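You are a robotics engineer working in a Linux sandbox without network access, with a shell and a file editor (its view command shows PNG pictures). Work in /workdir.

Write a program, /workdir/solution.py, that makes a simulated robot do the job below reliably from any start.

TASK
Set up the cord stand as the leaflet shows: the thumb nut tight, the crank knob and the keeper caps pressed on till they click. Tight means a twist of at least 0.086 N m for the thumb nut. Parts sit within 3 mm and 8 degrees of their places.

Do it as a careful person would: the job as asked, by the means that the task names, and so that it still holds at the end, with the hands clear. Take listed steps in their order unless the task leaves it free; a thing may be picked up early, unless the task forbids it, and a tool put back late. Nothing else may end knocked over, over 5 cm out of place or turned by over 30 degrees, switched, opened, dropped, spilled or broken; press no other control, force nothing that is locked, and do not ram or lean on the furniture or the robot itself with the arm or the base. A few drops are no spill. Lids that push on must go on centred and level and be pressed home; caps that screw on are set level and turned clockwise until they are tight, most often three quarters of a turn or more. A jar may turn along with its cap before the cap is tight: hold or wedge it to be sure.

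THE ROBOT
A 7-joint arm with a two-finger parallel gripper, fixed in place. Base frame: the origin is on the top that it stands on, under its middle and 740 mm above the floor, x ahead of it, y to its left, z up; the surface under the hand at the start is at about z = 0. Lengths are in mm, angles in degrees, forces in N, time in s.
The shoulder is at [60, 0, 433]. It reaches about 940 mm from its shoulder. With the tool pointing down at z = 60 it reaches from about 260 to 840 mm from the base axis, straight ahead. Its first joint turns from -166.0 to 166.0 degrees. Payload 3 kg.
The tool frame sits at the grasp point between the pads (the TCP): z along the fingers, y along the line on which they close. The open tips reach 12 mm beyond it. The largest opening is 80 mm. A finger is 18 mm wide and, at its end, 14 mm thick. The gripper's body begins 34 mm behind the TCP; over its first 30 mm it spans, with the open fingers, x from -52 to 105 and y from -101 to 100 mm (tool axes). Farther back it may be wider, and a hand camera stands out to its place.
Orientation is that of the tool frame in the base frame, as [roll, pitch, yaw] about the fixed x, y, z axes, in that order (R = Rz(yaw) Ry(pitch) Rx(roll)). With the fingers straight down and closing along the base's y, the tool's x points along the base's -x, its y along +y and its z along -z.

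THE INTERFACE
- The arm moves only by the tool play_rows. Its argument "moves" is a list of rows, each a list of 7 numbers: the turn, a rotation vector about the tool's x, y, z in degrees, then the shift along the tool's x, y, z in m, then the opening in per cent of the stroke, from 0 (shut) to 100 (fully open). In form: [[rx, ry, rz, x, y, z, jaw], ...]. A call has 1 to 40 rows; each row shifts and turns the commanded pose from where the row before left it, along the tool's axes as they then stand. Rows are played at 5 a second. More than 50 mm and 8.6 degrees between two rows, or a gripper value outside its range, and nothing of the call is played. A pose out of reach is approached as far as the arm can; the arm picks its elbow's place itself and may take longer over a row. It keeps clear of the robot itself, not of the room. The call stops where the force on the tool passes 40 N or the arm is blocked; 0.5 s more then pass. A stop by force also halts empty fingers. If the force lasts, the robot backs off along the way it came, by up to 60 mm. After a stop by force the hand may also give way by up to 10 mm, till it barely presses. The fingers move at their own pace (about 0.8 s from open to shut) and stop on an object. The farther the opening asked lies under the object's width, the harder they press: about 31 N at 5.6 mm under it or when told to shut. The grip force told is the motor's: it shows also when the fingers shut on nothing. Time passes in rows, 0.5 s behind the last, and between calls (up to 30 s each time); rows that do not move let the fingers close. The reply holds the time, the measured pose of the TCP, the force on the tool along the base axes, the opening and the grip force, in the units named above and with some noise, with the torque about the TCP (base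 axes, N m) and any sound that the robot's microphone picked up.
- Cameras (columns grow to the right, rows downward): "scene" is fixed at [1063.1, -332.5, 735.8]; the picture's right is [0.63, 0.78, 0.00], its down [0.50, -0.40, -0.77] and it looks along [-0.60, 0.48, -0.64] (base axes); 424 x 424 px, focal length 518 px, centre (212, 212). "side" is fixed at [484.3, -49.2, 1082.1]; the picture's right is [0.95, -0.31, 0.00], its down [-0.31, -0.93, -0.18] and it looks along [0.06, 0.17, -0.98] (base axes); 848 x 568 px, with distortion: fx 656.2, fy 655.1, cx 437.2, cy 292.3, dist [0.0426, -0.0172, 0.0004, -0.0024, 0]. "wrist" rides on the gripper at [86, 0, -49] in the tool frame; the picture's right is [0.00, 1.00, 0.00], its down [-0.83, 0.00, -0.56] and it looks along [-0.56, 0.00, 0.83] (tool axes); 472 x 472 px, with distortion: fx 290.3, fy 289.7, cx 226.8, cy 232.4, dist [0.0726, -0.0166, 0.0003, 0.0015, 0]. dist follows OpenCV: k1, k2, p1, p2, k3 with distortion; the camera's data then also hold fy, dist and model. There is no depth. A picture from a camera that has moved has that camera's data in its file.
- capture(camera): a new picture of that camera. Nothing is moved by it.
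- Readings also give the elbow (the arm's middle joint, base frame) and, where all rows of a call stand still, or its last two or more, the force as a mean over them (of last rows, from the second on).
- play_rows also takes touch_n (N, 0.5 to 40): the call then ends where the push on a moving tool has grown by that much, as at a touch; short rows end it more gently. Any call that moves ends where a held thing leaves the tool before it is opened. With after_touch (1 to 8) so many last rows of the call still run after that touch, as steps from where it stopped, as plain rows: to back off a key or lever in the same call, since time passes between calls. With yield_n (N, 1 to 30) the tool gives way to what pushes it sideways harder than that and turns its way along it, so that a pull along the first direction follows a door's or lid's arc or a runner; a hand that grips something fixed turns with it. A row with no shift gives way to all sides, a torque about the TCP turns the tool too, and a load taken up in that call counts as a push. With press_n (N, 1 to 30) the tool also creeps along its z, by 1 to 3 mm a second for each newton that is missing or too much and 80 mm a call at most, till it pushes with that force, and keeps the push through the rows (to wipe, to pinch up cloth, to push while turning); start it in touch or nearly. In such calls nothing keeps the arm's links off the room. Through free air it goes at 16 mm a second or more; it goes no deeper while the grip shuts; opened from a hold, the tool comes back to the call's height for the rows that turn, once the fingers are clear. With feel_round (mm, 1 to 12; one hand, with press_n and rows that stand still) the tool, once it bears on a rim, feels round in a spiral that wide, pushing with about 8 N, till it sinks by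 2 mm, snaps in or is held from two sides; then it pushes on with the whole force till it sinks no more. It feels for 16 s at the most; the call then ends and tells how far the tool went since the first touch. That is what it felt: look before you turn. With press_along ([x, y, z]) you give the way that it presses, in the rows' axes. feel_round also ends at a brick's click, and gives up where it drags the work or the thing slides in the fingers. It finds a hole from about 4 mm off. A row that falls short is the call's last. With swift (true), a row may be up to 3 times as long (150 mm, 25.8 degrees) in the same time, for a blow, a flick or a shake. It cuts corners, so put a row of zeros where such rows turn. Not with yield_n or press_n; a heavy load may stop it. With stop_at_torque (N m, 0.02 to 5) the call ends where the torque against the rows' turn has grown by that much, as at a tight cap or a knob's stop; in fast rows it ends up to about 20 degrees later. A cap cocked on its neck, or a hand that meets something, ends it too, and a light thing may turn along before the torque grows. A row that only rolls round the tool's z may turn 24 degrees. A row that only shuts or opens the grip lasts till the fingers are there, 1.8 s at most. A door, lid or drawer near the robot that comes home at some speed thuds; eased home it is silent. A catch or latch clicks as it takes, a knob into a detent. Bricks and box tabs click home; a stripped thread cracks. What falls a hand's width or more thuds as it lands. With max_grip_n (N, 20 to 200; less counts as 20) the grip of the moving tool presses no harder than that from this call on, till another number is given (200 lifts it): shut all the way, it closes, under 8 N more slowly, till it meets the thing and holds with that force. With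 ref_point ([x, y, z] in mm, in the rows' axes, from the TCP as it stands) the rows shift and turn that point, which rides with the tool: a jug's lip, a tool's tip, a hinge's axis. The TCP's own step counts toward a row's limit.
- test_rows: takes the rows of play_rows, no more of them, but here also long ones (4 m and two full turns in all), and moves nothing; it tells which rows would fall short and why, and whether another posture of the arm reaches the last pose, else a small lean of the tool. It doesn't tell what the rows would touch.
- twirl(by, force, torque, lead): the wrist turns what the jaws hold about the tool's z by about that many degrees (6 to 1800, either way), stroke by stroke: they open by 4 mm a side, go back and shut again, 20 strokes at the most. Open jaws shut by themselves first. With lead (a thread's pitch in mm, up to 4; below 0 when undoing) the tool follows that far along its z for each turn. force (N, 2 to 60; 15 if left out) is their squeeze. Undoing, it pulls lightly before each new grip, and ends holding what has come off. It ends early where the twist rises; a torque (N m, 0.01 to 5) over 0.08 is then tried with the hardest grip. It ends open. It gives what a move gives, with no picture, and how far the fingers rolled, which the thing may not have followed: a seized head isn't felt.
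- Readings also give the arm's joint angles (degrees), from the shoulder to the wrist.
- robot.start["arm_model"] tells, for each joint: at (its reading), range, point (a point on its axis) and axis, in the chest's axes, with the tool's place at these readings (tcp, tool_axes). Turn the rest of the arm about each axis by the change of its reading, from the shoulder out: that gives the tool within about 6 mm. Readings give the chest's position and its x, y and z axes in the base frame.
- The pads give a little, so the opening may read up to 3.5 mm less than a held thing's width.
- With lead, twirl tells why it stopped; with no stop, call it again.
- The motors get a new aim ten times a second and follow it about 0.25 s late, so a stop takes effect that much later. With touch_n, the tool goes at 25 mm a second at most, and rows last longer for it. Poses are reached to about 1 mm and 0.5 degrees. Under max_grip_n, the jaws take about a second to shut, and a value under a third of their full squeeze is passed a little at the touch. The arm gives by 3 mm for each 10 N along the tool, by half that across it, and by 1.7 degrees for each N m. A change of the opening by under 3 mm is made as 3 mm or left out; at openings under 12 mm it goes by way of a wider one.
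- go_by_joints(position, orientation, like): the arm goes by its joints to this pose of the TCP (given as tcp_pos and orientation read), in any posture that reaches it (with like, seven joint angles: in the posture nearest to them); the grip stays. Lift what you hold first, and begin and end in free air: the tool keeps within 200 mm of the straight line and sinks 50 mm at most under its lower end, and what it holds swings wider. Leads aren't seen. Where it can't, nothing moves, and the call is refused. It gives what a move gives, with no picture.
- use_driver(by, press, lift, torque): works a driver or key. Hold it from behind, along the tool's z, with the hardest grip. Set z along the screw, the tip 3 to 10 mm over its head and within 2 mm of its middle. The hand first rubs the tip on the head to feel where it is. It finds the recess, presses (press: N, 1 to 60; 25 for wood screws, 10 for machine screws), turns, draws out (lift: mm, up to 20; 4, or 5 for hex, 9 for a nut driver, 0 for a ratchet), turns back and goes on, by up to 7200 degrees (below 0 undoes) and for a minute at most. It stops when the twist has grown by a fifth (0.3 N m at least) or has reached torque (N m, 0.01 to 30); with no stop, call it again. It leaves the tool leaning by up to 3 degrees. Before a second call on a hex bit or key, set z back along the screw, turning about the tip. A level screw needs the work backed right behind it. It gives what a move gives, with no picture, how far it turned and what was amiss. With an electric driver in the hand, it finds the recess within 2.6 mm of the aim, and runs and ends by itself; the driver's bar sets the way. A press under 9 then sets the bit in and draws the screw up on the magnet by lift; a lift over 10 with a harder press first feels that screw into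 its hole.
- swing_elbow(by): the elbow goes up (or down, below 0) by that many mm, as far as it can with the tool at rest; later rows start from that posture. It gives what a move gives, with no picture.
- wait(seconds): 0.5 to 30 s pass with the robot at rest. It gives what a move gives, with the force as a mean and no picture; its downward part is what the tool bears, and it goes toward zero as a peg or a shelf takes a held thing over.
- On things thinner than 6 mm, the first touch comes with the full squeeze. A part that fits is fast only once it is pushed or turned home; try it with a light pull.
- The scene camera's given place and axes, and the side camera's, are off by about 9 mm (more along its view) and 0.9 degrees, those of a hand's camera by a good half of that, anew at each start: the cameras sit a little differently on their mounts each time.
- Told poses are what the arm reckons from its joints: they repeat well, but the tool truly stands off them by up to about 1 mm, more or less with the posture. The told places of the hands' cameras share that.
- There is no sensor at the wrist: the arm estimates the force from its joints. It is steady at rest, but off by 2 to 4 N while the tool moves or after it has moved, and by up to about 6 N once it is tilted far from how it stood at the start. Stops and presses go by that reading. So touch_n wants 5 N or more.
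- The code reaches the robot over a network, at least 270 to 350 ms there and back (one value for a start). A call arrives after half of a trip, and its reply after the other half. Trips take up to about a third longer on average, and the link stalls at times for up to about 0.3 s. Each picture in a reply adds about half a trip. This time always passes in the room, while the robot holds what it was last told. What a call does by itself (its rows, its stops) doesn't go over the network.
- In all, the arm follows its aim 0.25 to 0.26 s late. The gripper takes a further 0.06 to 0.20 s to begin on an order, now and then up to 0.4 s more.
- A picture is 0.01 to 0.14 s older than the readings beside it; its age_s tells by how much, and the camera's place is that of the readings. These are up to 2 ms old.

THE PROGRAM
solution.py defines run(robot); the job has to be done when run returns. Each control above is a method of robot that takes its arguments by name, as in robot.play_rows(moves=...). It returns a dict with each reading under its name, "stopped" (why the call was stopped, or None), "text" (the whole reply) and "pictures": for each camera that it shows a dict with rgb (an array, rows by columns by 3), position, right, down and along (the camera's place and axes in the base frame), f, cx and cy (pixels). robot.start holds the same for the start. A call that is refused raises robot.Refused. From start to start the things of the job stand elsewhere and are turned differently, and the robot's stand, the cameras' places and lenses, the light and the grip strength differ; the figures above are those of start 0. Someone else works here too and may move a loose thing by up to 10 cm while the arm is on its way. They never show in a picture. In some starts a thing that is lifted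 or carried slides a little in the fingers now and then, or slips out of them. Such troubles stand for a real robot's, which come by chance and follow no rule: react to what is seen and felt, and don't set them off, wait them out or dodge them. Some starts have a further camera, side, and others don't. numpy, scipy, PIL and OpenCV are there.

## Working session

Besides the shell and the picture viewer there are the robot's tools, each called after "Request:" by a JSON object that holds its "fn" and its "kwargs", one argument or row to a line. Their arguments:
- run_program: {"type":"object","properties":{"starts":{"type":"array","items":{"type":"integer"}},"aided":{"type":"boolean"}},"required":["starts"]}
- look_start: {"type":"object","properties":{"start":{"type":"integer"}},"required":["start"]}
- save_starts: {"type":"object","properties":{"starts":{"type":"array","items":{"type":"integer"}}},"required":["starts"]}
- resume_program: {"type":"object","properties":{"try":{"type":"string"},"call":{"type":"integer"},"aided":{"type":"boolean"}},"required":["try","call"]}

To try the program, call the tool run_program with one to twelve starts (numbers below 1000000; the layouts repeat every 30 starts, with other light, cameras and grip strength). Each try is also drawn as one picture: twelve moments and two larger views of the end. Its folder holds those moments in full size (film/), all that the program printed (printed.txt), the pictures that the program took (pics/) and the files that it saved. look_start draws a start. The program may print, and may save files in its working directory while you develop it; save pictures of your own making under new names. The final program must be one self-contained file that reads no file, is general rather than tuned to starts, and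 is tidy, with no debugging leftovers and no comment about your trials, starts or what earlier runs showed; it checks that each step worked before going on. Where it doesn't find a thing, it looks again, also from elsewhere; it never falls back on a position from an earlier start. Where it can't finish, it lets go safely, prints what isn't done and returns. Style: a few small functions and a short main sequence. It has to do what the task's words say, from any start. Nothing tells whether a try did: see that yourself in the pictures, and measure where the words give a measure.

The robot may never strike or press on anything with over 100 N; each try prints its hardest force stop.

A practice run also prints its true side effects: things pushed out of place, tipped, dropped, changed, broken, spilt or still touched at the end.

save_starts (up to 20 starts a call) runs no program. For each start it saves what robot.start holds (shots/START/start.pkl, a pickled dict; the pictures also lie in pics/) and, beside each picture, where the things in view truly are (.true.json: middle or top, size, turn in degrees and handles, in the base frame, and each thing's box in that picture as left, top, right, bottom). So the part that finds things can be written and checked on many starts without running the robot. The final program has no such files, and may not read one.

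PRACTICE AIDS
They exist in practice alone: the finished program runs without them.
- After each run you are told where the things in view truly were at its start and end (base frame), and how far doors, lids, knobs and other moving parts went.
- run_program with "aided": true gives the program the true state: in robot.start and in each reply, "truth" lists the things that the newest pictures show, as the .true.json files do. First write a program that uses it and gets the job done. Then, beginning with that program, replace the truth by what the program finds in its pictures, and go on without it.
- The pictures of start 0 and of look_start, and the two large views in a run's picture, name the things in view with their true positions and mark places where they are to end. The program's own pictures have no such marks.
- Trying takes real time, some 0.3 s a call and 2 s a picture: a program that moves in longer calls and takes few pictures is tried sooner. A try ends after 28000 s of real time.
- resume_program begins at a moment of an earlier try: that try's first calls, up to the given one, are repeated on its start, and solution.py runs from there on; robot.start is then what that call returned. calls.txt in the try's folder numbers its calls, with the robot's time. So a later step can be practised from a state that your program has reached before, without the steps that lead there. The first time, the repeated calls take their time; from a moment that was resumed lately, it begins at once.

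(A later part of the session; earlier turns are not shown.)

```bash
cd /workdir/dev && sleep 1; sed -n 1,420p /workdir/solution.py
```

```text
"""Sets up the cord stand in the order of its leaflet.

Lengths are in mm and angles in degrees. Once the stand is found, all places are in its frame:
the origin is on the table under its middle, x runs along the board, y toward the leaflet.
"""
import heapq
from collections import namedtuple
from contextlib import suppress
from functools import cache
from itertools import product

import cv2
import numpy as np
from scipy.optimize import least_squares
from scipy.spatial.transform import Rotation

UP = np.array([0.0, 0.0, 1.0])
BOARD = (305, 120, 9)   # half length, half width, top
PLATE = (132, 75, 23)

# What stands on the plate and the board, as upright cylinders.
Post = namedtuple('Post', 'x y radius top')
STUD, AXLE, ROLLER_PIN = Post(2, 0, 3, 93), Post(80, 20, 4, 84), Post(80, -34, 3, 67)
SPINDLES = [Post(-98, 38, 4, 91), Post(-98, -38, 4, 91)]
SOCKETS = [Post(-40, 30, 14, 37), Post(-40, -30, 14, 37)]
PEDESTALS = [post._replace(radius=11, top=49) for post in (STUD, AXLE, ROLLER_PIN)]
EYE_HOLDERS = [Post(-190, -15, 14, 21), Post(-260, -15, 14, 21)]
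DISC_RAILS = [Post(178, -20, 17, 16), Post(233, -20, 17, 16)]


class Trouble(Exception):
    """A step did not go as planned."""


# ---------------------------------------------------------------- geometry

def unit(v):
    return np.asarray(v, float) / (np.linalg.norm(v) + 1e-12)


def heading(yaw):
    return np.array([np.cos(np.radians(yaw)), np.sin(np.radians(yaw)), 0.0])


def azimuth(v):
    return np.degrees(np.arctan2(v[1], v[0]))


def wrap(angle, low=-180):
    return (angle - low) % 360 + low


def spin(yaw):
    return np.array([heading(yaw), heading(yaw + 90), UP]).T


def rotation(vector):
    return cv2.Rodrigues(np.asarray(vector, float))[0]


def tilted(yaw, tilt):
    """The upright direction, tipped toward the heading yaw."""
    return heading(yaw) * np.sin(np.radians(tilt)) + UP * np.cos(np.radians(tilt))


class Pose(namedtuple('Pose', 'p yaw lean', defaults=[0])):
    """The fingers close across the heading yaw; the hand tips toward it by lean, camera behind."""

    @property
    def R(self):
        y, z = heading(self.yaw + 90), -tilted(self.yaw, self.lean)
        return np.array([np.cross(y, z), y, z]).T

    def raised(self, distance):
        return self._replace(p=self.p + distance * UP)

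    def backed(self, distance):
        return self._replace(p=self.p + distance * tilted(self.yaw, self.lean))

    def resembles(self, other):
        turn = max(abs(wrap(self.yaw - other.yaw)), abs(self.lean - other.lean))
        return turn < 20 and np.linalg.norm(self.p - other.p) < 20


# ---------------------------------------------------------------- pictures

class View:
    """A picture with its camera. calib: the stand's x, y, z, yaw and six errors of the camera mount."""

    def __init__(self, picture, calib):
        self.picture = picture
        self.log = np.log(cv2.GaussianBlur(picture['rgb'].astype(np.float32), (0, 0), 0.7) + 4)
        self.focal = np.array([picture['f'], picture.get('fy', picture['f'])])
        self.middle = np.array([picture['cx'], picture['cy']])
        self.dist = np.array(picture.get('dist', np.zeros(5)), float)
        self.place(calib)

    def place(self, calib):
        told = np.array([self.picture[k] for k in ('right', 'down', 'along')], float).T
        turn = spin(-calib[3])
        self.R = turn @ told @ rotation(np.radians(calib[7:]))
        self.p = turn @ (self.picture['position'] + told @ calib[4:7] - calib[:3])
        return self

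    def project(self, points):
        d = (points - self.p) @ self.R
        depth = np.maximum(d[..., 2], 1)
        x, y = d[..., 0] / depth, d[..., 1] / depth
        k1, k2, p1, p2, _ = self.dist
        r2 = np.minimum(x * x + y * y, 2.5)
        gain = 1 + k1 * r2 + k2 * r2 * r2
        bent = [x * gain + 2 * p1 * x * y + p2 * (r2 + 2 * x * x), y * gain + p1 * (r2 + 2 * y * y) + 2 * p2 * x * y]
        return np.stack(bent, -1) * self.focal + self.middle

    def hit(self, pixels, z):
        """Where the rays through the pixels meet the height z."""
        flat = (np.asarray(pixels, float) - self.middle) / self.focal
        xy = cv2.undistortPoints(flat.reshape(-1, 1, 2), np.eye(3), self.dist).reshape(-1, 2)
        rays = np.c_[xy, np.ones(len(xy))] @ self.R.T
        return (self.p + rays * (z - self.p[2]) / np.minimum(rays[:, 2:], -0.01)).reshape(*flat.shape[:-1], 3)

    def shows(self, pixels, margin=4):
        """Whether the pixels lie in the picture and clear of the open fingers."""
        u, v = pixels[..., 0], pixels[..., 1]
        rows, cols = self.log.shape[:2]
        inside = (u > margin) & (u < cols - margin) & (v > margin) & (v < rows - margin)
        fingers = (v > 300 - margin) & (abs(u - 229) > 108 - margin) & ('dist' in self.picture)
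        return inside & ~fingers

    def at(self, points, image=None):
        return sample(self.log if image is None else image, self.project(points))


def sample(image, pixels):
    q = np.atleast_2d(pixels[..., 0]).astype(np.float32), np.atleast_2d(pixels[..., 1]).astype(np.float32)
    values = cv2.remap(image, *q, cv2.INTER_LINEAR, borderMode=cv2.BORDER_REPLICATE)
    return values.reshape(pixels.shape[:-1] + image.shape[2:])


def grid(xs, ys, z):
    x, y = np.meshgrid(xs, ys)
    return np.dstack([x, y, np.full(x.shape, float(z))])


def line(a, b, n):
    """Edge samples, each a point and the edge's direction."""
    a, b = np.array(a, float), np.array(b, float)
    return np.c_[a + (b - a) * (np.arange(n)[:, None] + 0.5) / n, np.tile(unit(b - a), (n, 1))]


def rectangle(x, y, hx, hy, z, n):
    corners = [(x - hx, y - hy, z), (x + hx, y - hy, z), (x + hx, y + hy, z), (x - hx, y + hy, z)]
    return [line(corners[i - 1], corners[i], n) for i in range(4)]


def circle(centre, axis, radius, n):
    a = unit(np.cross(axis, [0.31, 0.83, 0.46]))
    b, angles = np.cross(axis, a), np.arange(n)[:, None] * 2 * np.pi / n
    return np.hstack([centre + radius * (a * np.cos(angles) + b * np.sin(angles)), b * np.cos(angles) - a * np.sin(angles)])


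def flanks(foot, top, radius, eye, n):
    """The two straight outlines of a cylinder, seen from eye."""
    axis = unit(np.subtract(top, foot))
    toward = eye - foot - axis * np.dot(eye - foot, axis)
    c = min(radius / np.linalg.norm(toward), 1)
    offsets = [radius * (unit(toward) * c + side * np.cross(axis, unit(toward)) * np.sqrt(1 - c * c)) for side in (1, -1)]
    return [line(foot + o, top + o, n) for o in offsets]


def snap(view, edges, reach, strength):
    """The strongest edge in the picture near each sample: its pixel, its normal, whether there is one."""
    at = view.project(edges[:, :3])
    along = view.project(edges[:, :3] + 0.1 * edges[:, 3:]) - at
    along /= np.linalg.norm(along, axis=1)[:, None] + 1e-9
    normal = np.c_[-along[:, 1], along[:, 0]]
    steps = np.arange(-reach - 1, reach + 1.01, 0.5)
    across = at[:, None] + normal[:, None] * steps[:, None]
    profile = sum(sample(view.log, across + k * along[:, None]) for k in (-1.5, 0, 1.5)) / 3
    slope = strength(profile)
    best = np.argmax(slope[:, 1:-1], 1) + 1
    a, b, c = (slope[np.arange(len(best)), best + k] for k in (-1, 0, 1))
    shift = steps[best + 1] + 0.25 * (a - c) / np.minimum(a - 2 * b + c, -1e-6)
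    return at + normal * shift[:, None], normal, (b >= a) & (b >= c) & (b > 0.05) & view.shows(at)


def any_edge(profile):
    """The strength of an edge, with changes of hue counting more than those of light."""
    colour = np.exp(profile)
    change = (colour[:, 2:] - colour[:, :-2]) / colour.mean(1, keepdims=True)
    grey = change.mean(2, keepdims=True)
    return np.linalg.norm(np.concatenate([grey, 2.5 * (change - grey)], 2), axis=2)


def wood_edge(profile):
    return abs((profile[:, 2:] - profile[:, :-2]) @ [1, -1, 0])


# ---------------------------------------------------------------- the stand

def find_board(view):
    """The board's rough place in the base frame, as (match, x, y, yaw); the yaw may be half a turn off."""
    xs, ys = np.arange(-600, 1000, 6), np.arange(-1000, 1000, 6)
    pixels = view.project(grid(xs, ys, BOARD[2]))
    colour, seen = sample(view.log, pixels), view.shows(pixels)
    warmth = colour[..., 0] - colour[..., 1]
    warmth = np.clip(warmth - np.percentile(warmth[seen], 15) - 0.3, -0.3, 0.3) * seen   # the green table is the coldest
    best = (0, 0, 0, 0)
    for yaw in range(0, 180, 3):
        x, y, _ = np.moveaxis(abs(grid(*[np.arange(-390, 391, 6)] * 2, 0) @ spin(yaw)), -1, 0)
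        wood = (x < BOARD[0]) & (y < BOARD[1]) & ~((x < PLATE[0]) & (y < PLATE[1]))
        green = (x < BOARD[0] + 35) & (y < BOARD[1] + 35) & ~wood
        match = cv2.filter2D(warmth, -1, np.float32(wood / wood.sum() - green / green.sum()), borderType=0)
        row, col = np.unravel_index(np.argmax(match), match.shape)
        best = max(best, (match[row, col], xs[col], ys[row], yaw))
    return best


def stand_edges(eye, fine):
    """The edges of the bare stand that show as outlines from eye."""
    edges = rectangle(0, 0, PLATE[0] - 0.2, PLATE[1] - 0.2, PLATE[2] - 2, 30) + rectangle(0, 0, *BOARD[:2], BOARD[2] - 1, 30)
    edges = [e for e in edges if np.cross(e[0, 3:], eye - e[0, :3])[2] > 10]
    if fine:
        for x, y, radius, top in [STUD, AXLE, ROLLER_PIN] + SPINDLES:
            tip = np.array([x, y, top], float)
            edges += flanks(tip - 14 * UP, tip - 2 * UP, radius, eye, 8) + [circle(tip, UP, radius - 1, 10)]
        for x, y, _, _ in SOCKETS:
            edges += rectangle(x, y, 9.85, 9.85, 37, 5) + rectangle(x, y, 4.35, 4.35, 37, 3)
    return np.vstack(edges)


def fit_stand(views, calib, reaches):
    """Refines the calibration on the stand's edges; also gives the share of them that were found."""
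    spread = np.array([50, 50, 5, 6, 6, 6, 0.6, 0.6, 0.6])   # of all but z, which stays 0
    for reach in reaches:
        edges = [stand_edges(v.place(calib).p, reach < 6) for v in views]
        found = [snap(v, e, reach, any_edge if reach < 6 else wood_edge) for v, e in zip(views, edges)]

        def misses(x):
            return np.concatenate([((v.place(np.insert(x, 2, 0)).project(e[:, :3]) - at) * normal).sum(1)[ok]
                                   for v, e, (at, normal, ok) in zip(views, edges, found)]
                                  + [(x - np.r_[calib[[0, 1, 3]], np.zeros(6)]) / spread])
        fit = least_squares(misses, np.delete(calib, 2), loss='cauchy', f_scale=reach / 4, max_nfev=8)
        calib = np.insert(fit.x, 2, 0)
    shown = sum(v.shows(v.place(calib).project(e[:, :3])).sum() for v, e in zip(views, edges))
    return calib, (abs(fit.fun) < 1).sum() / max(shown, 100)


def lettering(views):
    """How much more white lettering lies on the plate's front strip than on its back strip."""
    strip = grid(np.arange(-30, 50), np.arange(-66, -53), PLATE[2])
    return sum(np.sign(side[0]) * v.at(strip * side)[..., 0].std()
               for v in views for side in ([1, 1, 1], [-1, -1, 1]))


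# ---------------------------------------------------------------- the arm

CAMERA, SIGHT = np.array([86, 0, -49]), np.array([-0.56, 0, 0.83])   # in the tool frame
TRAVEL_HEIGHT = 170
LEANS = range(-35, 51, 5)   # the hand's body stays off the table at these
UNDER_WRIST = np.array([[x, y, -65] for x in range(-75, 76, 25) for y in range(-75, 76, 25)])
JOINT_RESERVE = np.array([[4, 4, 4, 39, 55, 4, 6], [-4, -4, -4, -2, -55, -4, -6]])


def block(*spans, step=6.5):
    """Points on a box, given by its spans along x, y and z, without those of its inside and its back."""
    points = np.stack(np.meshgrid(*[np.linspace(a, b, int(abs(b - a) / step) + 2) for a, b in spans]), -1)
    shell = np.ones(points.shape[:3], bool)
    shell[1:-1, 1:-1, 1:] = False
    return points[shell]


@cache
def hand_points(opening):
    """Points on the outside of the fingers, the gripper's body, the camera with its mount, and the wrist."""
    pad = opening / 2
    finger = np.vstack([block((-9, 9), (pad, pad + 14), (12, -6)), block((-11, 11), (pad, pad + 24), (-14, -26))])
    return np.vstack([finger, finger * [1, -1, 1],
                      block((-15, 15), (-97, 97), (-34, -35)), block((-20, 20), (-101, 101), (-38, -54)),
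                      block((-26, 26), (-102, 102), (-62, -68)), block((-32, 32), (-102, 102), (-75, -95), step=20),
                      block((-52, -20), (-28, 28), (-45, -70)), block((74, 106), (-20, 20), (-53, -70)),
                      block((-53, 106), (-45, 45), (-72, -95), step=12), block((-60, 60), (-60, 60), (-130, -250), step=45)])


def viewpoint(target, yaw, lean, height):
    """The pose with the fingers at this height from which the wrist camera looks straight at the target."""
    R = Pose(target, yaw, lean).R
    eye, sight = R @ CAMERA, R @ SIGHT
    return Pose(target - eye + sight * (height + eye[2] - target[2]) / sight[2], yaw, lean)


class Arm:
    """Moves the hand in the stand's frame and keeps track of the commanded pose."""

    def __init__(self, robot):
        self.robot, self.reply = robot, robot.start
        self.opening, self.load = 80, 0   # load: how far a held part reaches from the grasp point
        self.sounds, self.shut_at = '', None
        self.set_calib(np.zeros(10))

    def set_calib(self, calib):
        self.calib, self.turn = np.array(calib, float), spin(calib[3])
        self.pivot = ([60, 0, 0] - self.calib[:3]) @ self.turn
        self.pose = self.measured()

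    def measured(self):
        R = self.turn.T @ Rotation.from_euler('xyz', self.reply['orientation'], degrees=True).as_matrix()
        yaw = azimuth(R[:, 1]) - 90
        lean = np.degrees(np.arctan2(-R[:, 2] @ heading(yaw), -R[2, 2]))
        return Pose((self.reply['tcp_pos'] - self.calib[:3]) @ self.turn, yaw, lean)

    def tool_at(self, angles):
        """The tool's place and its axes (as rows) in the base frame at these joint angles."""
        model = self.robot.start['arm_model']
        p, axes = np.array(model['tcp']), np.array(model['tool_axes'])
        for point, axis, change in list(zip(model['point'], model['axis'], np.radians(angles - model['at'])))[::-1]:
            turn = rotation(change * np.array(axis)).T
            p, axes = (p - point) @ turn + point, axes @ turn
        return p + self.reply['chest position'], axes

    def in_base(self, pose):
        return self.turn @ pose.p + self.calib[:3], (self.turn @ pose.R).T

    def joints(self, pose):
        """Joint angles for the pose, with the elbow high and a reserve at each end, and by how far they miss it."""
        goal, goal_axes = self.in_base(pose)

        def misses(angles):
            p, axes = self.tool_at(angles)
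            return np.r_[p - goal, (p - goal + 200 * (axes - goal_axes)).ravel(), angles[2] / 100]
        bearing = self.bearing(pose.p)
        low, high = np.array(self.robot.start['arm_model']['range']).T + JOINT_RESERVE
        guess = [wrap(bearing + self.calib[3]), 20, 5, 130, 0, 40, wrap(bearing - pose.yaw, -225)]
        fit = least_squares(misses, np.clip(guess, low + 1, high - 1), bounds=(low, high), max_nfev=30, ftol=1e-3)
        return fit.x, np.linalg.norm(fit.fun[:-1]) / 2

    def bearing(self, point):
        return azimuth(point - self.pivot)

    def distance(self, points):
        return np.linalg.norm((points - self.pivot)[..., :2], axis=-1)

    def outline(self, pose, opening):
        """Points on the hand and under the wrist's joint, which stands out toward the arm's base."""
        R, inward = pose.R, -heading(self.bearing(pose.p))
        joint = 88 * unit(inward - (inward @ R[:, 2]) * R[:, 2]) - 207 * R[:, 2]
        return pose.p + np.vstack([hand_points(opening) @ R.T, joint + UNDER_WRIST])

    def in_reach(self, point):
        """The nearest point over which the upright hand moves with ease."""
        return self.pivot + np.clip(self.distance(point), 340, 720) * heading(self.bearing(point)) + point[2] * UP

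    def way_up(self, pose):
        """The poses from this one to an upright one at the travel height, in easy reach and off the leaflet."""
        x, y, z = pose.p
        top = self.in_reach(np.array([x, y if z > 280 else min(y, 110), max(z, TRAVEL_HEIGHT + self.load)]))
        return [pose.raised(min(top[2] - z, max(0.6 * self.distance(pose.p) - 90, 10), 90)), Pose(top, pose.yaw)]

    def arc(self, goal):
        """Closely spaced poses from here to the goal, at height 0, that go round the arm's base and spare its wrist."""
        def polar(pose):
            bearing = wrap(self.bearing(pose.p), -180 - self.calib[3])
            return np.array([self.distance(pose.p), bearing, wrap(pose.yaw - bearing, -135), pose.lean])
        first, last = polar(self.pose), polar(goal)
        n = int(max(np.linalg.norm(goal.p - self.pose.p) / 20, abs(last - first)[2:].max() / 7)) + 2
        return [Pose(self.pivot * [1, 1, 0] + distance * heading(bearing), bearing + turn, lean)
                for distance, bearing, turn, lean in np.linspace(first, last, n)]

    def strain(self, pose):
        """What it costs the arm to get to the pose: a hand near its own base, a swung elbow, a wound or bent wrist."""
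        near = self.distance(pose.p + hand_points(40) @ pose.R.T).min()
        if near < 85 or abs(wrap(self.bearing(pose.p) - pose.yaw + 45)) > 155:
            return np.inf
        q, miss = self.joints(pose)
        excess = np.maximum([150 - near, abs(q[2]) - 15, abs(q[6] + 45) - 110, -q[5]], 0)
        return 4 * miss + excess @ [0.5, 0.5, 0.125, 0.5] if miss < 25 else np.inf

    def rows(self, poses, step):
        rows, last = [], self.pose
        for pose in poses:
            turn = Rotation.from_matrix(last.R.T @ pose.R).as_rotvec()
            n = int(np.ceil(max(np.linalg.norm(pose.p - last.p) / step, np.degrees(np.linalg.norm(turn)) / 8)))
            for i in range(n):
                shift = (pose.p - last.p) @ last.R @ rotation(turn * i / n) / n
                rows.append([*np.degrees(turn / n).tolist(), *(shift / 1000).tolist(), self.opening / 0.8])
            last = pose
        return rows

    def row(self, *turn):
        return [*turn, 0, 0, 0, 0, 0, 0][:6] + [self.opening / 0.8]

    def call(self, control, **arguments):
        """Runs a control, notes what was heard and where the fingers last closed in; tells whether it ran through."""
        gap, self.reply = self.gap, control(**arguments)
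        self.sounds += str(self.reply.get('heard', ''))
        if self.opening == 0 and self.gap < gap - 3:
            self.shut_at = self.measured().p
        return not self.reply['stopped'] and 'out of reach' not in self.reply['text']

    def play(self, rows, **options):
        return self.call(self.robot.play_rows, moves=rows, **options)

    def move(self, *poses, step=30, **options):
        """Moves straight through the poses; tells whether it got to the last one."""
        rows = self.rows(poses, step)
        played = all(self.play(rows[first:first + 40], **options) for first in range(0, len(rows), 40))
        arrived = np.linalg.norm(self.measured().p - poses[-1].p) < 2.5
        self.pose = poses[-1] if played and arrived else self.measured()
        return arrived

    def reaches(self, *poses):
        """Whether the arm would get through the poses and up again."""
        rows = [self.row(), *self.rows([*poses, *self.way_up(poses[-1])], 50)]
        return 'would fall short' not in self.robot.test_rows(moves=rows[:40])

    def rise(self):
        """Goes up to the travel height. Where the arm's own body is in the way, it goes outward first;
        with the wrist at its end, it does the last piece by the joints."""
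        via, top = self.way_up(self.pose)
        for outward in 0, 10, 20, 30, 30:
```

```bash
sed -n 420,900p /workdir/solution.py
```

```text
        for outward in 0, 10, 20, 30, 30:
            if self.move(via, top) or self.pose.p[2] > TRAVEL_HEIGHT + self.load - 15:
                return
            via = self.pose._replace(p=self.pose.p + outward * heading(self.bearing(self.pose.p)))
        if self.pose.p[2] < 100 + self.load or not self.swing(top.raised(40)):
            raise Trouble('the arm does not get up')

    def by_joints(self, place, like):
        """Tells whether the arm took the order to go to the place in that posture."""
        turns = Rotation.from_matrix(place[1].T).as_euler('xyz', degrees=True)
        try:
            self.call(self.robot.go_by_joints, position=place[0].tolist(), orientation=turns.tolist(), like=like.tolist())
        except self.robot.Refused:
            return False
        return True

    def swing(self, pose):
        """Goes to the pose by the joints. A flipped wrist is unwound in steps; one at its end is freed by tipping."""
        like = self.joints(pose)[0]
        for tip in (6, 0), (-6, 6), (-6, -6), (6, -6), (0, 6):
            steps = np.linspace(self.reply['joint angles'], like, 6)[1:-1]
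            if self.by_joints(self.in_base(pose), like):
                if 'left the tool' not in self.reply['text']:
                    self.pose = self.measured() if self.reply['stopped'] else pose
                    return not self.reply['stopped']
            elif not all(self.by_joints(self.tool_at(angles), angles) for angles in steps):
                self.play([self.row(*tip)] * 2)
        self.pose = self.measured()
        return False

    def cross(self, top):
        """Goes to an upright pose at the travel height, in legs that are too short to swing wide."""
        for point in np.linspace(self.pose.p, top.p, int(np.linalg.norm(top.p - self.pose.p) / 260) + 2)[1:]:
            pose = Pose(self.in_reach(point), top.yaw + self.bearing(point) - self.bearing(top.p))
            if not self.swing(pose):
                raise Trouble('the arm found no way')

    def travel(self, goal, last, opening):
        """Goes up, across and down to the goal, unless the way there, on to the last pose or back would fall short."""
        self.rise()
        hover, top = self.way_up(goal)
        self.cross(top)
        if self.opening > 0:
            self.grip(opening)
        return self.reaches(hover, goal, last) and self.move(hover, goal)

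    def grip(self, opening):
        if opening != self.opening:
            self.opening = min(opening, 80)
            self.play([self.row()])

    @property
    def gap(self):
        return self.reply['finger_gap']

    @property
    def loaded(self):
        return self.opening == 0 and self.gap > 3

    def holds(self, width):
        return self.opening == 0 and abs(self.gap + 1 - width) < 2.5

    def press(self, force, **options):
        self.play([self.row()] * 10, press_n=force, press_along=(-UP @ self.pose.R).tolist(), **options)
        self.pose = self.measured()

    def look(self):
        return View(self.robot.capture(camera='wrist')['pictures']['wrist'], self.calib)


# ---------------------------------------------------------------- the parts

# A round part. bevel: at its closed end, 0 if it has none; slab: how much of it, from the top, has its
# colour; looks: its usual width in a picture; gap: its width between the fingers; grip: the grasp point,
# above its middle; hub: the radius of a narrower foot. The guide eye is described by its ring, the wheel by its disc.
Kind = namedtuple('Kind', 'name colour radius height bore bevel slab looks gap grip hub', defaults=[0])
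EYE = Kind('guide eye', 'pink', 9, 8, 4.5, 0, 8, 16, 8, 6)
DISC = Kind('tension disc', 'steel', 15, 6, 3.5, 0, 1, 30, 30, 11)
SPRING = Kind('spring', 'steel', 6, 16, 0, 0, 16, 14.5, 12, 5.5)
NUT = Kind('thumb nut', 'yellow', 12.5, 13, 3, 0, 9, 25, 25, 7, hub=6)
ROLLER = Kind('pinch roller', 'grey', 12, 14, 3.5, 0, 14, 26.5, 24, 6.5)
WHEEL = Kind('measuring wheel', 'yellow', 40, 12, 0, 0, 12, 80, 24, 19.5)
KNOB = Kind('crank knob', 'red', 8, 26, 3.5, 2, 26, 22, 16, 7)
SPOOL = Kind('cord spool', 'blue', 25.5, 55, 4.5, 0, 3, 48, 51, 24)
CAP = Kind('keeper cap', 'black', 10, 16, 4.5, 2, 16, 21.5, 20, 5.5)
SHADES = {CAP: -0.9, ROLLER: -0.15, SPRING: -0.1, DISC: 0.2}   # tell the colourless parts apart
CRANK_RADIUS, CRANK_HEIGHT = 28, 12
CRANK_PIN = Post(AXLE.x + CRANK_RADIUS, AXLE.y, 2.5, 73)   # where the leaflet shows it
STEM = 38   # from the middle of a guide eye's ring to its foot
FAN = np.array([heading(a)[:2] for a in range(0, 360, 12)])


def floor_at(p, margin=0):
    x, y = abs(p[..., 0]) - margin, abs(p[..., 1]) - margin
    return np.maximum(*[top * ((x < hx) & (y < hy)) for hx, hy, top in (BOARD, PLATE)])


def support(kind, p):
    """The height at which such a part usually rests there: a disc on its rails, an eye's ring on its stem."""
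    if kind is DISC and any(np.hypot(p[0] - rails.x, p[1] - rails.y) < 15 for rails in DISC_RAILS):
        return 16
    return floor_at(p) + (STEM - EYE.radius) * (kind is EYE)


def sided(kind):
    """Whether it matters which end is up."""
    return bool(kind.bevel or kind.hub)


def half_height(kind, tilt):
    return kind.radius * abs(np.sin(np.radians(tilt))) + kind.height / 2 * abs(np.cos(np.radians(tilt)))


class Part(namedtuple('Part', 'kind centre axis')):
    """A round part; its axis points from its foot to its top."""

    def rims(self, view):
        """Points round what has the part's colour; of a spool, that is the flange toward the view."""
        k = self.kind
        side = -1 if k is SPOOL and (view.p - self.centre) @ self.axis < 0 else 1
        profile = [(k.radius, k.slab), (k.radius, k.bevel), (k.radius - k.bevel, 0)] + [(k.hub, k.height)] * (k.hub > 0)
        ring = circle(0, self.axis, 1, 32)[:, :3]
        return np.vstack([self.end(side) - side * depth * self.axis + radius * ring for radius, depth in profile])

    def end(self, side):
        return self.centre + side * self.axis * self.kind.height / 2

    def edges(self, view):
        """Edge samples on the part's outline, and on the rim and bore of the end that faces the view."""
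        points = self.rims(view)
        pixels = view.project(points)
        ring = cv2.convexHull(pixels.astype(np.float32), returnPoints=False)[:, 0]
        ring = np.r_[ring, ring[0]]
        length = np.r_[0, np.cumsum(np.linalg.norm(np.diff(pixels[ring], axis=0), axis=1))]
        spots = np.linspace(0, length[-1], 48, endpoint=False)
        a, b = (np.array([np.interp(spots + d, length, c, period=length[-1]) for c in points[ring].T]).T for d in (-0.3, 0.3))
        edges = [np.c_[(a + b) / 2, (b - a) / np.linalg.norm(b - a, axis=1)[:, None]]]
        facing = unit(view.p - self.centre) @ self.axis
        if abs(facing) > 0.45 and self.kind.bore and not (self.kind.bevel and facing > 0):
            end, radius = self.end(np.sign(facing)), facing < 0 and self.kind.hub or self.kind.radius
            edges += [circle(end, self.axis, self.kind.bore, 16), circle(end, self.axis, radius, 24)]
        return np.vstack(edges)

    def motions(self, n):
        """The first n ways to move: three shifts, a swing about the upright, a tip."""
        tip = unit(np.cross(self.axis, UP + [1e-3, 0, 0]))
        return np.r_[np.eye(6)[:3], np.c_[np.zeros((2, 3)), [np.cross(self.axis, tip), tip]]][:n]

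    def moved(self, change):
        return self._replace(centre=self.centre + change[:3], axis=rotation(change[3:] / 10) @ self.axis)

    def silhouette(self, view):
        outline = cv2.convexHull(np.int32(view.project(self.rims(view)).round()))
        return cv2.fillConvexPoly(np.zeros(view.log.shape[:2], np.uint8), outline, 1) > 0

    def mean(self, view, mask):
        """The mean of one of the view's masks within the part's outline."""
        inside = self.silhouette(view)
        return view.masks[mask][inside].sum() / max(inside.sum(), 1)

    def cover(self, view):
        return self.mean(view, self.kind.colour)

    def explains(self, other):
        """Whether the other sighting is of this part's colour and too near to be a part of its own.
        A fallen guide eye is sighted well off its place, as it is taken to stand on its stem."""
        along = (other.centre - self.centre) @ self.axis
        across = np.linalg.norm(other.centre - self.centre - along * self.axis)
        distance = np.hypot(max(abs(along) - self.kind.height / 2, 0), max(across - self.kind.radius, 0))
        alike = other.kind is self.kind or {self.kind.colour, other.kind.colour} <= {kind.colour for kind in SHADES}
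        return alike and distance < (1.2 * STEM if self.kind is EYE else 0.9 * other.kind.radius)

    def posts(self):
        """The room that the part takes up, however it is turned."""
        (x, y, z), k = self.centre, self.kind
        if k is WHEEL:
            return [Post(x, y, k.radius, z + 3), Post(x, y, k.gap / 2, z + 18)]
        return [Post(x, y, max(k.radius, k.height / 2) + 2, z + max(k.height / 2, 10))]

    @property
    def tilt(self):
        return np.degrees(np.arccos(np.clip(self.axis[2], -1, 1)))


def settled(part):
    """The part moved onto what it rests on, if that is near."""
    around = circle(part.centre, UP, part.kind.radius / 2, 8)[:, :3]
    levels = np.r_[floor_at(around), [support(part.kind, p) for p in around]]
    sunk = min(levels + half_height(part.kind, part.tilt) - part.centre[2], key=abs)
    return part._replace(centre=part.centre + UP * sunk * (abs(sunk) < 5))


def resting(kind, point):
    """A part as it would usually rest at that point or below it."""
    return Part(kind, np.r_[point[:2], support(kind, point) + half_height(kind, 90 * (kind is EYE))], UP)


def reference_colour(views):
    """The colour half way between the board's and the table's: the pictures' white balance."""
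    patches = grid(range(-280, 280, 4), range(-112, -84, 4), BOARD[2]), grid(range(-280, 280, 6), range(-300, -140, 6), 0)
    return np.mean([np.median(np.vstack([v.at(patch)[v.shows(v.project(patch))] for v in views]), 0) for patch in patches], 0)


def morph(mask, how, size):
    return cv2.morphologyEx(np.uint8(mask), how, cv2.getStructuringElement(cv2.MORPH_ELLIPSE, (size, size))) > 0


def colour_masks(view, balance):
    """The pixels of each colour. 'bare' are table, board and plate; 'shade' is the brightness against those."""
    r, light, b = np.moveaxis(np.float32(view.log - balance), -1, 0)
    red, blue = r - light, b - light
    pale = blue + 0.36 * red
    bare = (abs(pale) < 0.11) & (abs(red) < 0.33)
    shade = light - cv2.blur(light * bare, (61, 61)) / (cv2.blur(np.float32(bare), (61, 61)) + 1e-3)
    grey, dull = (pale > 0.125) & (red < 0.19) & (blue < 0.45), (red < 0.4) & (blue < 0.45)
    masks = {'grey': morph(grey | dull & (shade < -0.8), cv2.MORPH_OPEN, 5),
             'black': morph(grey & (shade < 0.15) | dull & (shade < -0.62), cv2.MORPH_OPEN, 7),
             'steel': morph(grey, cv2.MORPH_CLOSE, 5),
             'yellow': (pale < -0.17) & (shade > -1) | (pale < -0.4),
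             'red': (red > 0.55) & (pale > 0.1),
             'blue': morph(blue > 0.33, cv2.MORPH_OPEN, 9),
             'pink': (pale > 0.16) & (red > 0.12) & (red < 0.5)}
    masks = {name: morph(mask, cv2.MORPH_CLOSE, 3) for name, mask in masks.items()}
    return masks | {'bare': bare, 'green': bare & (red < -0.08), 'shade': shade}


def halves(blob):
    """The two ends of a blob that has a waist, as it has where two parts touch."""
    hull = cv2.convexHull(blob, returnPoints=False)[:, 0]
    bays = []
    for first, last in zip(np.sort(hull), np.r_[np.sort(hull)[1:], hull.min() + len(blob)]):
        shore = blob[np.arange(first, last + 1) % len(blob)] - blob[first]
        depths = abs(shore @ unit([shore[-1, 1], -shore[-1, 0]]))
        bays.append((depths.max(), (first + depths.argmax()) % len(blob)))
    (depth, a), (_, b) = sorted(bays)[-2:]
    a, b = sorted((a, b))
    return [blob[a:b + 1], np.r_[blob[b:], blob[:a + 1]]] if depth > 1.5 + len(blob) / 200 else []


def blobs(view, mask):
    outlines = cv2.findContours(np.uint8(mask), cv2.RETR_EXTERNAL, cv2.CHAIN_APPROX_NONE)[0]
    whole = [c[:, 0] for c in outlines if len(c) > 11 and view.shows(c, 1).all()]
    return whole + [half for blob in whole for half in halves(blob) if len(half) > 11]


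def oddness(view, blob, kind, point):
    """How much the blob's size differs from what a part of this kind shows at that point."""
    depth = max((point - view.p) @ view.R[:, 2], 1)
    area = (cv2.contourArea(cv2.convexHull(blob)) + len(blob) / 2) * depth / np.linalg.norm(point - view.p)
    return abs(np.log(2 * np.sqrt(area / np.pi) * depth / view.focal[0] / kind.looks))


def sightings(view):
    """Blobs that may be loose parts, as (doubt, part); the parts are taken to be upright."""
    masks = view.masks
    families = [(masks['grey'] | masks['steel'], SHADES), (masks['yellow'], [NUT, WHEEL])]
    for mask, kinds in families + [(masks[kind.colour], [kind]) for kind in (EYE, KNOB, SPOOL)]:
        for blob in blobs(view, mask):
            middle, guesses = (blob.min(0) + blob.max(0)) / 2, []
            shade = np.median(sample(masks['shade'], middle + 0.6 * (blob - middle)))
            for kind in kinds:
                rise = kind.height - kind.slab / 2
                point = view.hit(middle, rise + support(kind, view.hit(middle, rise + 9)))
                doubt = 10 * oddness(view, blob, kind, point) + 3 * abs(shade - SHADES.get(kind, shade))
                guesses.append((doubt, Part(kind, point - (rise - kind.height / 2) * UP, UP)))
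            doubt, part = min(guesses, key=lambda g: g[0])
            around = sample(np.float32(masks['bare']), middle + 1.7 * (blob - middle)).mean()
            distance = np.linalg.norm(part.centre - view.p)
            on_lettering = (abs(part.centre[:2] - [10, -62]) < [50, 12]).all()
            if distance < 450 and (doubt < 9 if part.kind is SPOOL else doubt < 4.5 and around > 0.4):
                yield doubt + distance / 100 - 2 * around + 10 * on_lettering, part


def blob_extents(view, kind, near):
    """How far the blob that is most like the part reaches in each direction of the picture, or None."""
    leeway = max(25, kind.height) * view.focal[0] / np.linalg.norm(near - view.p)
    found = [(np.linalg.norm(b.mean(0) - view.project(near)) / leeway + 2 * oddness(view, b, kind, near), b)
             for b in blobs(view, view.masks[kind.colour])]
    cost, blob = min(found, key=lambda f: f[0], default=(9, None))
    return (blob @ FAN.T).max(0) + 0.4 if cost < 2.5 else None


def sighted(seen, part, rest):
    """The part moved to where the blobs' middles point, with its lowest point at the height rest."""
    rise = (part.kind.height - part.kind.slab) / 2 * abs(part.axis[2])
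    height = rest + half_height(part.kind, part.tilt) + rise
    points = [v.hit(2 * e @ FAN / len(FAN), height) for v, e in seen]
    return part._replace(centre=np.median(points, 0) - rise * UP)


def fit_blobs(seen, start, freedom, rest):
    """Fits the part's outline to the blobs (view, extents), with its lowest point near the height rest."""
    def misses(x):
        part = start.moved(x[1:] @ freedom)
        lowest = part.centre[2] - half_height(part.kind, part.tilt)
        return np.concatenate([(v.project(part.rims(v)) @ FAN.T).max(0) + x[0] - e for v, e in seen]
                              + [[x[0], (lowest - rest) / 1.5], x[4:] / 100])
    fit = least_squares(misses, np.zeros(1 + len(freedom)), loss='soft_l1', f_scale=0.7, max_nfev=10)
    fit = least_squares(misses, fit.x, loss='arctan', f_scale=1.2, max_nfev=8)
    return fit.cost / len(seen), start.moved(fit.x[1:] @ freedom)


def fit_edges(views, part, freedom):
    """Refines a part's pose on its edges; also gives the share of them that were found."""
    for reach in 3, 2, 1.5:
        edges = [part.edges(v) for v in views]
        found = [snap(v, e, reach, any_edge) for v, e in zip(views, edges)]

        def misses(x):
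            change = x @ freedom
            points = [(e[:, :3] - part.centre) @ rotation(change[3:] / 10).T + part.centre + change[:3] for e in edges]
            return np.concatenate([((v.project(p) - at) * normal).sum(1)[ok]
                                   for v, p, (at, normal, ok) in zip(views, points, found)] + [change / 4])
        fit = least_squares(misses, np.zeros(len(freedom)), loss='cauchy', f_scale=reach / 3, max_nfev=8)
        part = part.moved(fit.x @ freedom)
    return part, (abs(fit.fun[:-6]) < 0.8).sum() / sum(map(len, edges))


def like_a_foot(views, part, side):
    """Above 0 if that end looks like the part's foot, which has a dark bore or a hub; below 0 if it is plain."""
    kind, end, evidence = part.kind, part.end(side), 0
    for view in views:
        def ring(radius):
            return view.at(circle(end, part.axis, radius, 16)[:, :3]).mean(1)
        if kind.hub:
            contrast = 2 * np.std([ring(kind.hub + d) for d in (0, 1.5, 3)])
        else:
            contrast = np.median(ring(kind.radius - 2.5)) - np.median(ring(kind.bore / 2))
        evidence += max(unit(view.p - end) @ part.axis * side - 0.15, 0) * (np.clip(contrast, 0, 0.6) - 0.22)
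    return evidence


def objections(views, part):
    """What speaks against a pose: a top that looks like a foot, too dark a shade, a rim sunk into the floor."""
    kind, rims = part.kind, part.rims(views[0])
    wrong_end = like_a_foot(views, part, 1) - like_a_foot(views, part, -1) if sided(kind) else 0
    darkness = SHADES.get(kind, -9) - np.mean([part.mean(view, 'shade') for view in views])
    sunk = (floor_at(rims, -3) - rims[:, 2]).max()
    return 12 * wrong_end + 60 * max(darkness - 0.35, 0) + 2 * max(sunk - 4, 0)


def ways_to_rest(kind, near):
    """Starting axes, each with the number of ways it may move and a cost for being unusual."""
    at_edge = np.ptp(floor_at(circle(near, UP, kind.radius + 9, 16))) > 0
    ways = [(UP, 3, 0)] + [(heading(a), 4, 1) for a in range(0, 180, 45)]
    ways += [(tilted(a, 30), 5, 2 if at_edge else 8) for a in range(0, 360, 90)]
    return ways + [(-axis, n, cost + 0.3) for axis, n, cost in ways if sided(kind)]


def hypotheses(views, kind, near):
    """The poses in which the views may show the part, as (cost, misfit of its outline, part), best first.
    A lying spool may turn a flange to one view only; the others still show its edges."""
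    top = near + (kind.height - kind.slab) / 2 * UP
    seen = [(v, e) for v in views for e in [blob_extents(v, kind, top)] if e is not None]
    if len(seen) < (1 if kind is SPOOL else 2):
        return []
    views, fits, found = views if kind is SPOOL else [v for v, _ in seen], [], []
    for axis, n, cost in ways_to_rest(kind, near):
        rest = support(kind, near) if n < 5 else floor_at(near, -kind.radius)
        start = sighted(seen, Part(kind, near, axis), rest)
        misfit, part = fit_blobs(seen, start, start.motions(n), rest)
        fits.append((cost + misfit, misfit, n, part))
    for cost, misfit, n, part in sorted(fits, key=lambda f: f[0]):
        alike = [part.axis @ other.axis for _, _, other in found]
        if len(found) < 5 and all((a if sided(kind) else abs(a)) < 0.98 for a in alike):
            part, share = fit_edges(views, part, part.motions(n)) if kind is not SPRING else (part, 0.7)
            found.append((cost - 0.5 * misfit - 20 * share + objections(views, part), misfit, part))
    return sorted(found, key=lambda f: f[0])


def crank_angle(views, wheel):
    """The heading from the wheel's middle to its crank pin, which is grey where the wheel is yellow."""
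    angles = np.arange(0, 360, 0.5)
    tips = wheel.end(1) + CRANK_HEIGHT * wheel.axis + CRANK_RADIUS * np.array([heading(a) for a in angles])
    greyness = [v.at(tips, cv2.GaussianBlur(v.log[..., 2] - v.log[..., 0], (0, 0), 2)) for v in views]
    greyness = np.array([g - np.percentile(g, 30) for g in greyness])
    return angles[np.argmax(greyness.min(0) + 0.2 * greyness.sum(0))]


def stem_direction(views, eye):
    """The way from a guide eye's ring along its stem, which shows as steel and most often ends on the floor."""
    if eye.centre[2] > floor_at(eye.centre) + STEM - 3 and abs(eye.axis[2]) < 0.15:
        return -UP
    ways = np.array([tilted(yaw, tilt) for yaw in range(0, 360, 2) for tilt in range(30, 180, 2)])
    ways = ways[abs(ways @ eye.axis) < 0.3]
    points = eye.centre + EYE.height / 2 * UP + np.arange(14, STEM, 4)[:, None, None] * ways
    steel = [v.at(points, cv2.GaussianBlur(np.float32(v.masks['steel']), (0, 0), 4)).sum(0) for v in views]
    feet = eye.centre + STEM * ways
    aloft = np.minimum(abs(feet[:, 2] - floor_at(feet) - EYE.height / 2), 6)
    return ways[np.argmax(sum(steel) + np.min(steel, 0) - 0.3 * aloft)]


# ---------------------------------------------------------------- the work place

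MAP_X, MAP_Y, MAP_STEP = 700, 500, 4


class Scene:
    """What is known of the table: the stand and all on it, the loose parts, other things in the way."""

    def __init__(self, robot, needed):
        self.arm = Arm(robot)
        self.posts = [STUD, AXLE, ROLLER_PIN, *SPINDLES, *SOCKETS, *PEDESTALS, *EYE_HOLDERS, *DISC_RAILS]
        self.loose = [(-9, resting(kind, np.array(holder[:2])))
                      for kind, holders in ((EYE, EYE_HOLDERS), (DISC, DISC_RAILS)) for holder in holders]
        self.clutter = np.full((2 * MAP_Y // MAP_STEP, 2 * MAP_X // MAP_STEP), -99.0)
        self.balance, self.surveys = None, 0
        self.needed, self.mounted = needed, []
        self.held = None   # the grasp of the part in the fingers
        self.aimed_at, self.tried = [], []   # places and grasps tried in this step
        self.refuted = []   # parts that were not where they seemed to be

    def room(self, points, target=None, least_radius=0, slack=0):
        """The least distance of the points from all that stands on the table but the target and smaller loose parts.
        The clutter is taken to be lower by slack."""
        parts = [part for doubt, part in self.loose if doubt < 10 and part.kind.radius > least_radius]
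        posts = np.array(self.posts + [post for part in parts for post in part.posts()])
        if target:
            posts = posts[np.hypot(*(posts[:, :2] - target.centre[:2]).T) > target.kind.gap / 2 + 5]
        x, y, z = points[points[:, 2] < 125 + self.arm.load].T[:, :, None]
        gaps = np.maximum(np.hypot(x - posts[:, 0], y - posts[:, 1]) - posts[:, 2], z - posts[:, 3])
        return min(gaps.min(initial=99), (points[:, 2] - self.clutter_at(points)).min() + slack)

    def clutter_at(self, points):
        return sample(self.clutter, (points[:, :2] + [MAP_X, MAP_Y]) / MAP_STEP)

    def crowding(self, poses, opening, target):
        """What it costs that the hand comes near other things at these poses and on its way down to them.
        Small loose parts and the clutter's height are known with doubt, so they do not rule a pose out.
        Nor does a graze of the fingers at the last pose, to which the hand feels its way."""
        hover, top = self.arm.way_up(poses[0])
        way = [Pose(hover.p + t * (top.p - hover.p), top.yaw, (1 - t) * hover.lean) for t in (0, 0.2, 0.5, 1)]
        cost, last = 0, self.arm.outline(poses[-1], opening)
        body = last[last[:, 2] > poses[-1].p[2] + 30]
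        for i, points in enumerate([last, body, *(self.arm.outline(pose, opening) for pose in poses[:1] + way)]):
            room = self.room(points, target)
            overlap = 1.5 - self.room(points, target, least_radius=20, slack=25) if room < 1.5 else 0
            if overlap > (0 if i else 4):
                return np.inf
            cost = max(cost, 3 * (12 - room) if room >= 1.5 else 300 + 60 * max(overlap, 0))
        return cost

    def lowest_clear(self, pose):
        """The pose raised till the hand and the part in it are well clear of everything."""
        while True:
            points = self.arm.outline(pose, self.held.width)
            part_room = min(self.room(pose.p[None]), pose.p[2] - floor_at(pose.p, self.arm.load) - 15) - self.arm.load
            if part_room > 10 and min(self.room(points), (points[:, 2] - floor_at(points, 5)).min()) > 10:
                return pose
            pose = pose.raised(6)

    def carry(self, goal):
        """Takes the held part to the goal, no higher than need be, so that it falls softly if it slips."""
        arc = self.arm.arc(goal)
        heights = np.array([self.lowest_clear(pose).p[2] for pose in arc])
        ramps = 20 * np.maximum(abs(np.subtract.outer(*[range(len(arc))] * 2)) - 1, 0)
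        route = [pose.raised(height) for pose, height in zip(arc, (heights - ramps).max(1))]
        return self.arm.move(route[0], step=8) and self.arm.move(*route[1:], goal)

    def approach(self, goal, last, opening):
        """Goes to the goal if the arm reaches on to the last pose. Where a carried part slips out, the hand stays."""
        arm = self.arm
        done = self.held and (self.carry(goal) and arm.reaches(last) or not arm.loaded)
        return done or arm.travel(goal, last, opening)

    def go(self, options, target=None, short=lambda pose: pose):
        """Takes the hand short of the best option (cost, pose, opening) that it has room for and that the arm reaches.
        The costs of crowding, of strain and of being like a refused pose are added as an option comes to the top."""
        arm, options, refused = self.arm, list(options), []
        queue = sorted((option[0], -2, i) for i, option in enumerate(options))
        while queue and queue[0][0] < np.inf and len(refused) < 30:
            cost, stage, i = heapq.heappop(queue)
            pose, opening = options[i][1:3]
            if stage == -2:
                heapq.heappush(queue, (cost + self.crowding([short(pose), pose], opening, target), -1, i))
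            elif stage == -1:
                heapq.heappush(queue, (cost + arm.strain(pose), 0, i))
            elif stage < len(refused):
                heapq.heappush(queue, (cost + 60 * sum(map(pose.resembles, refused[stage:])), len(refused), i))
            elif self.approach(short(pose), pose, opening):
                return options[i]
```

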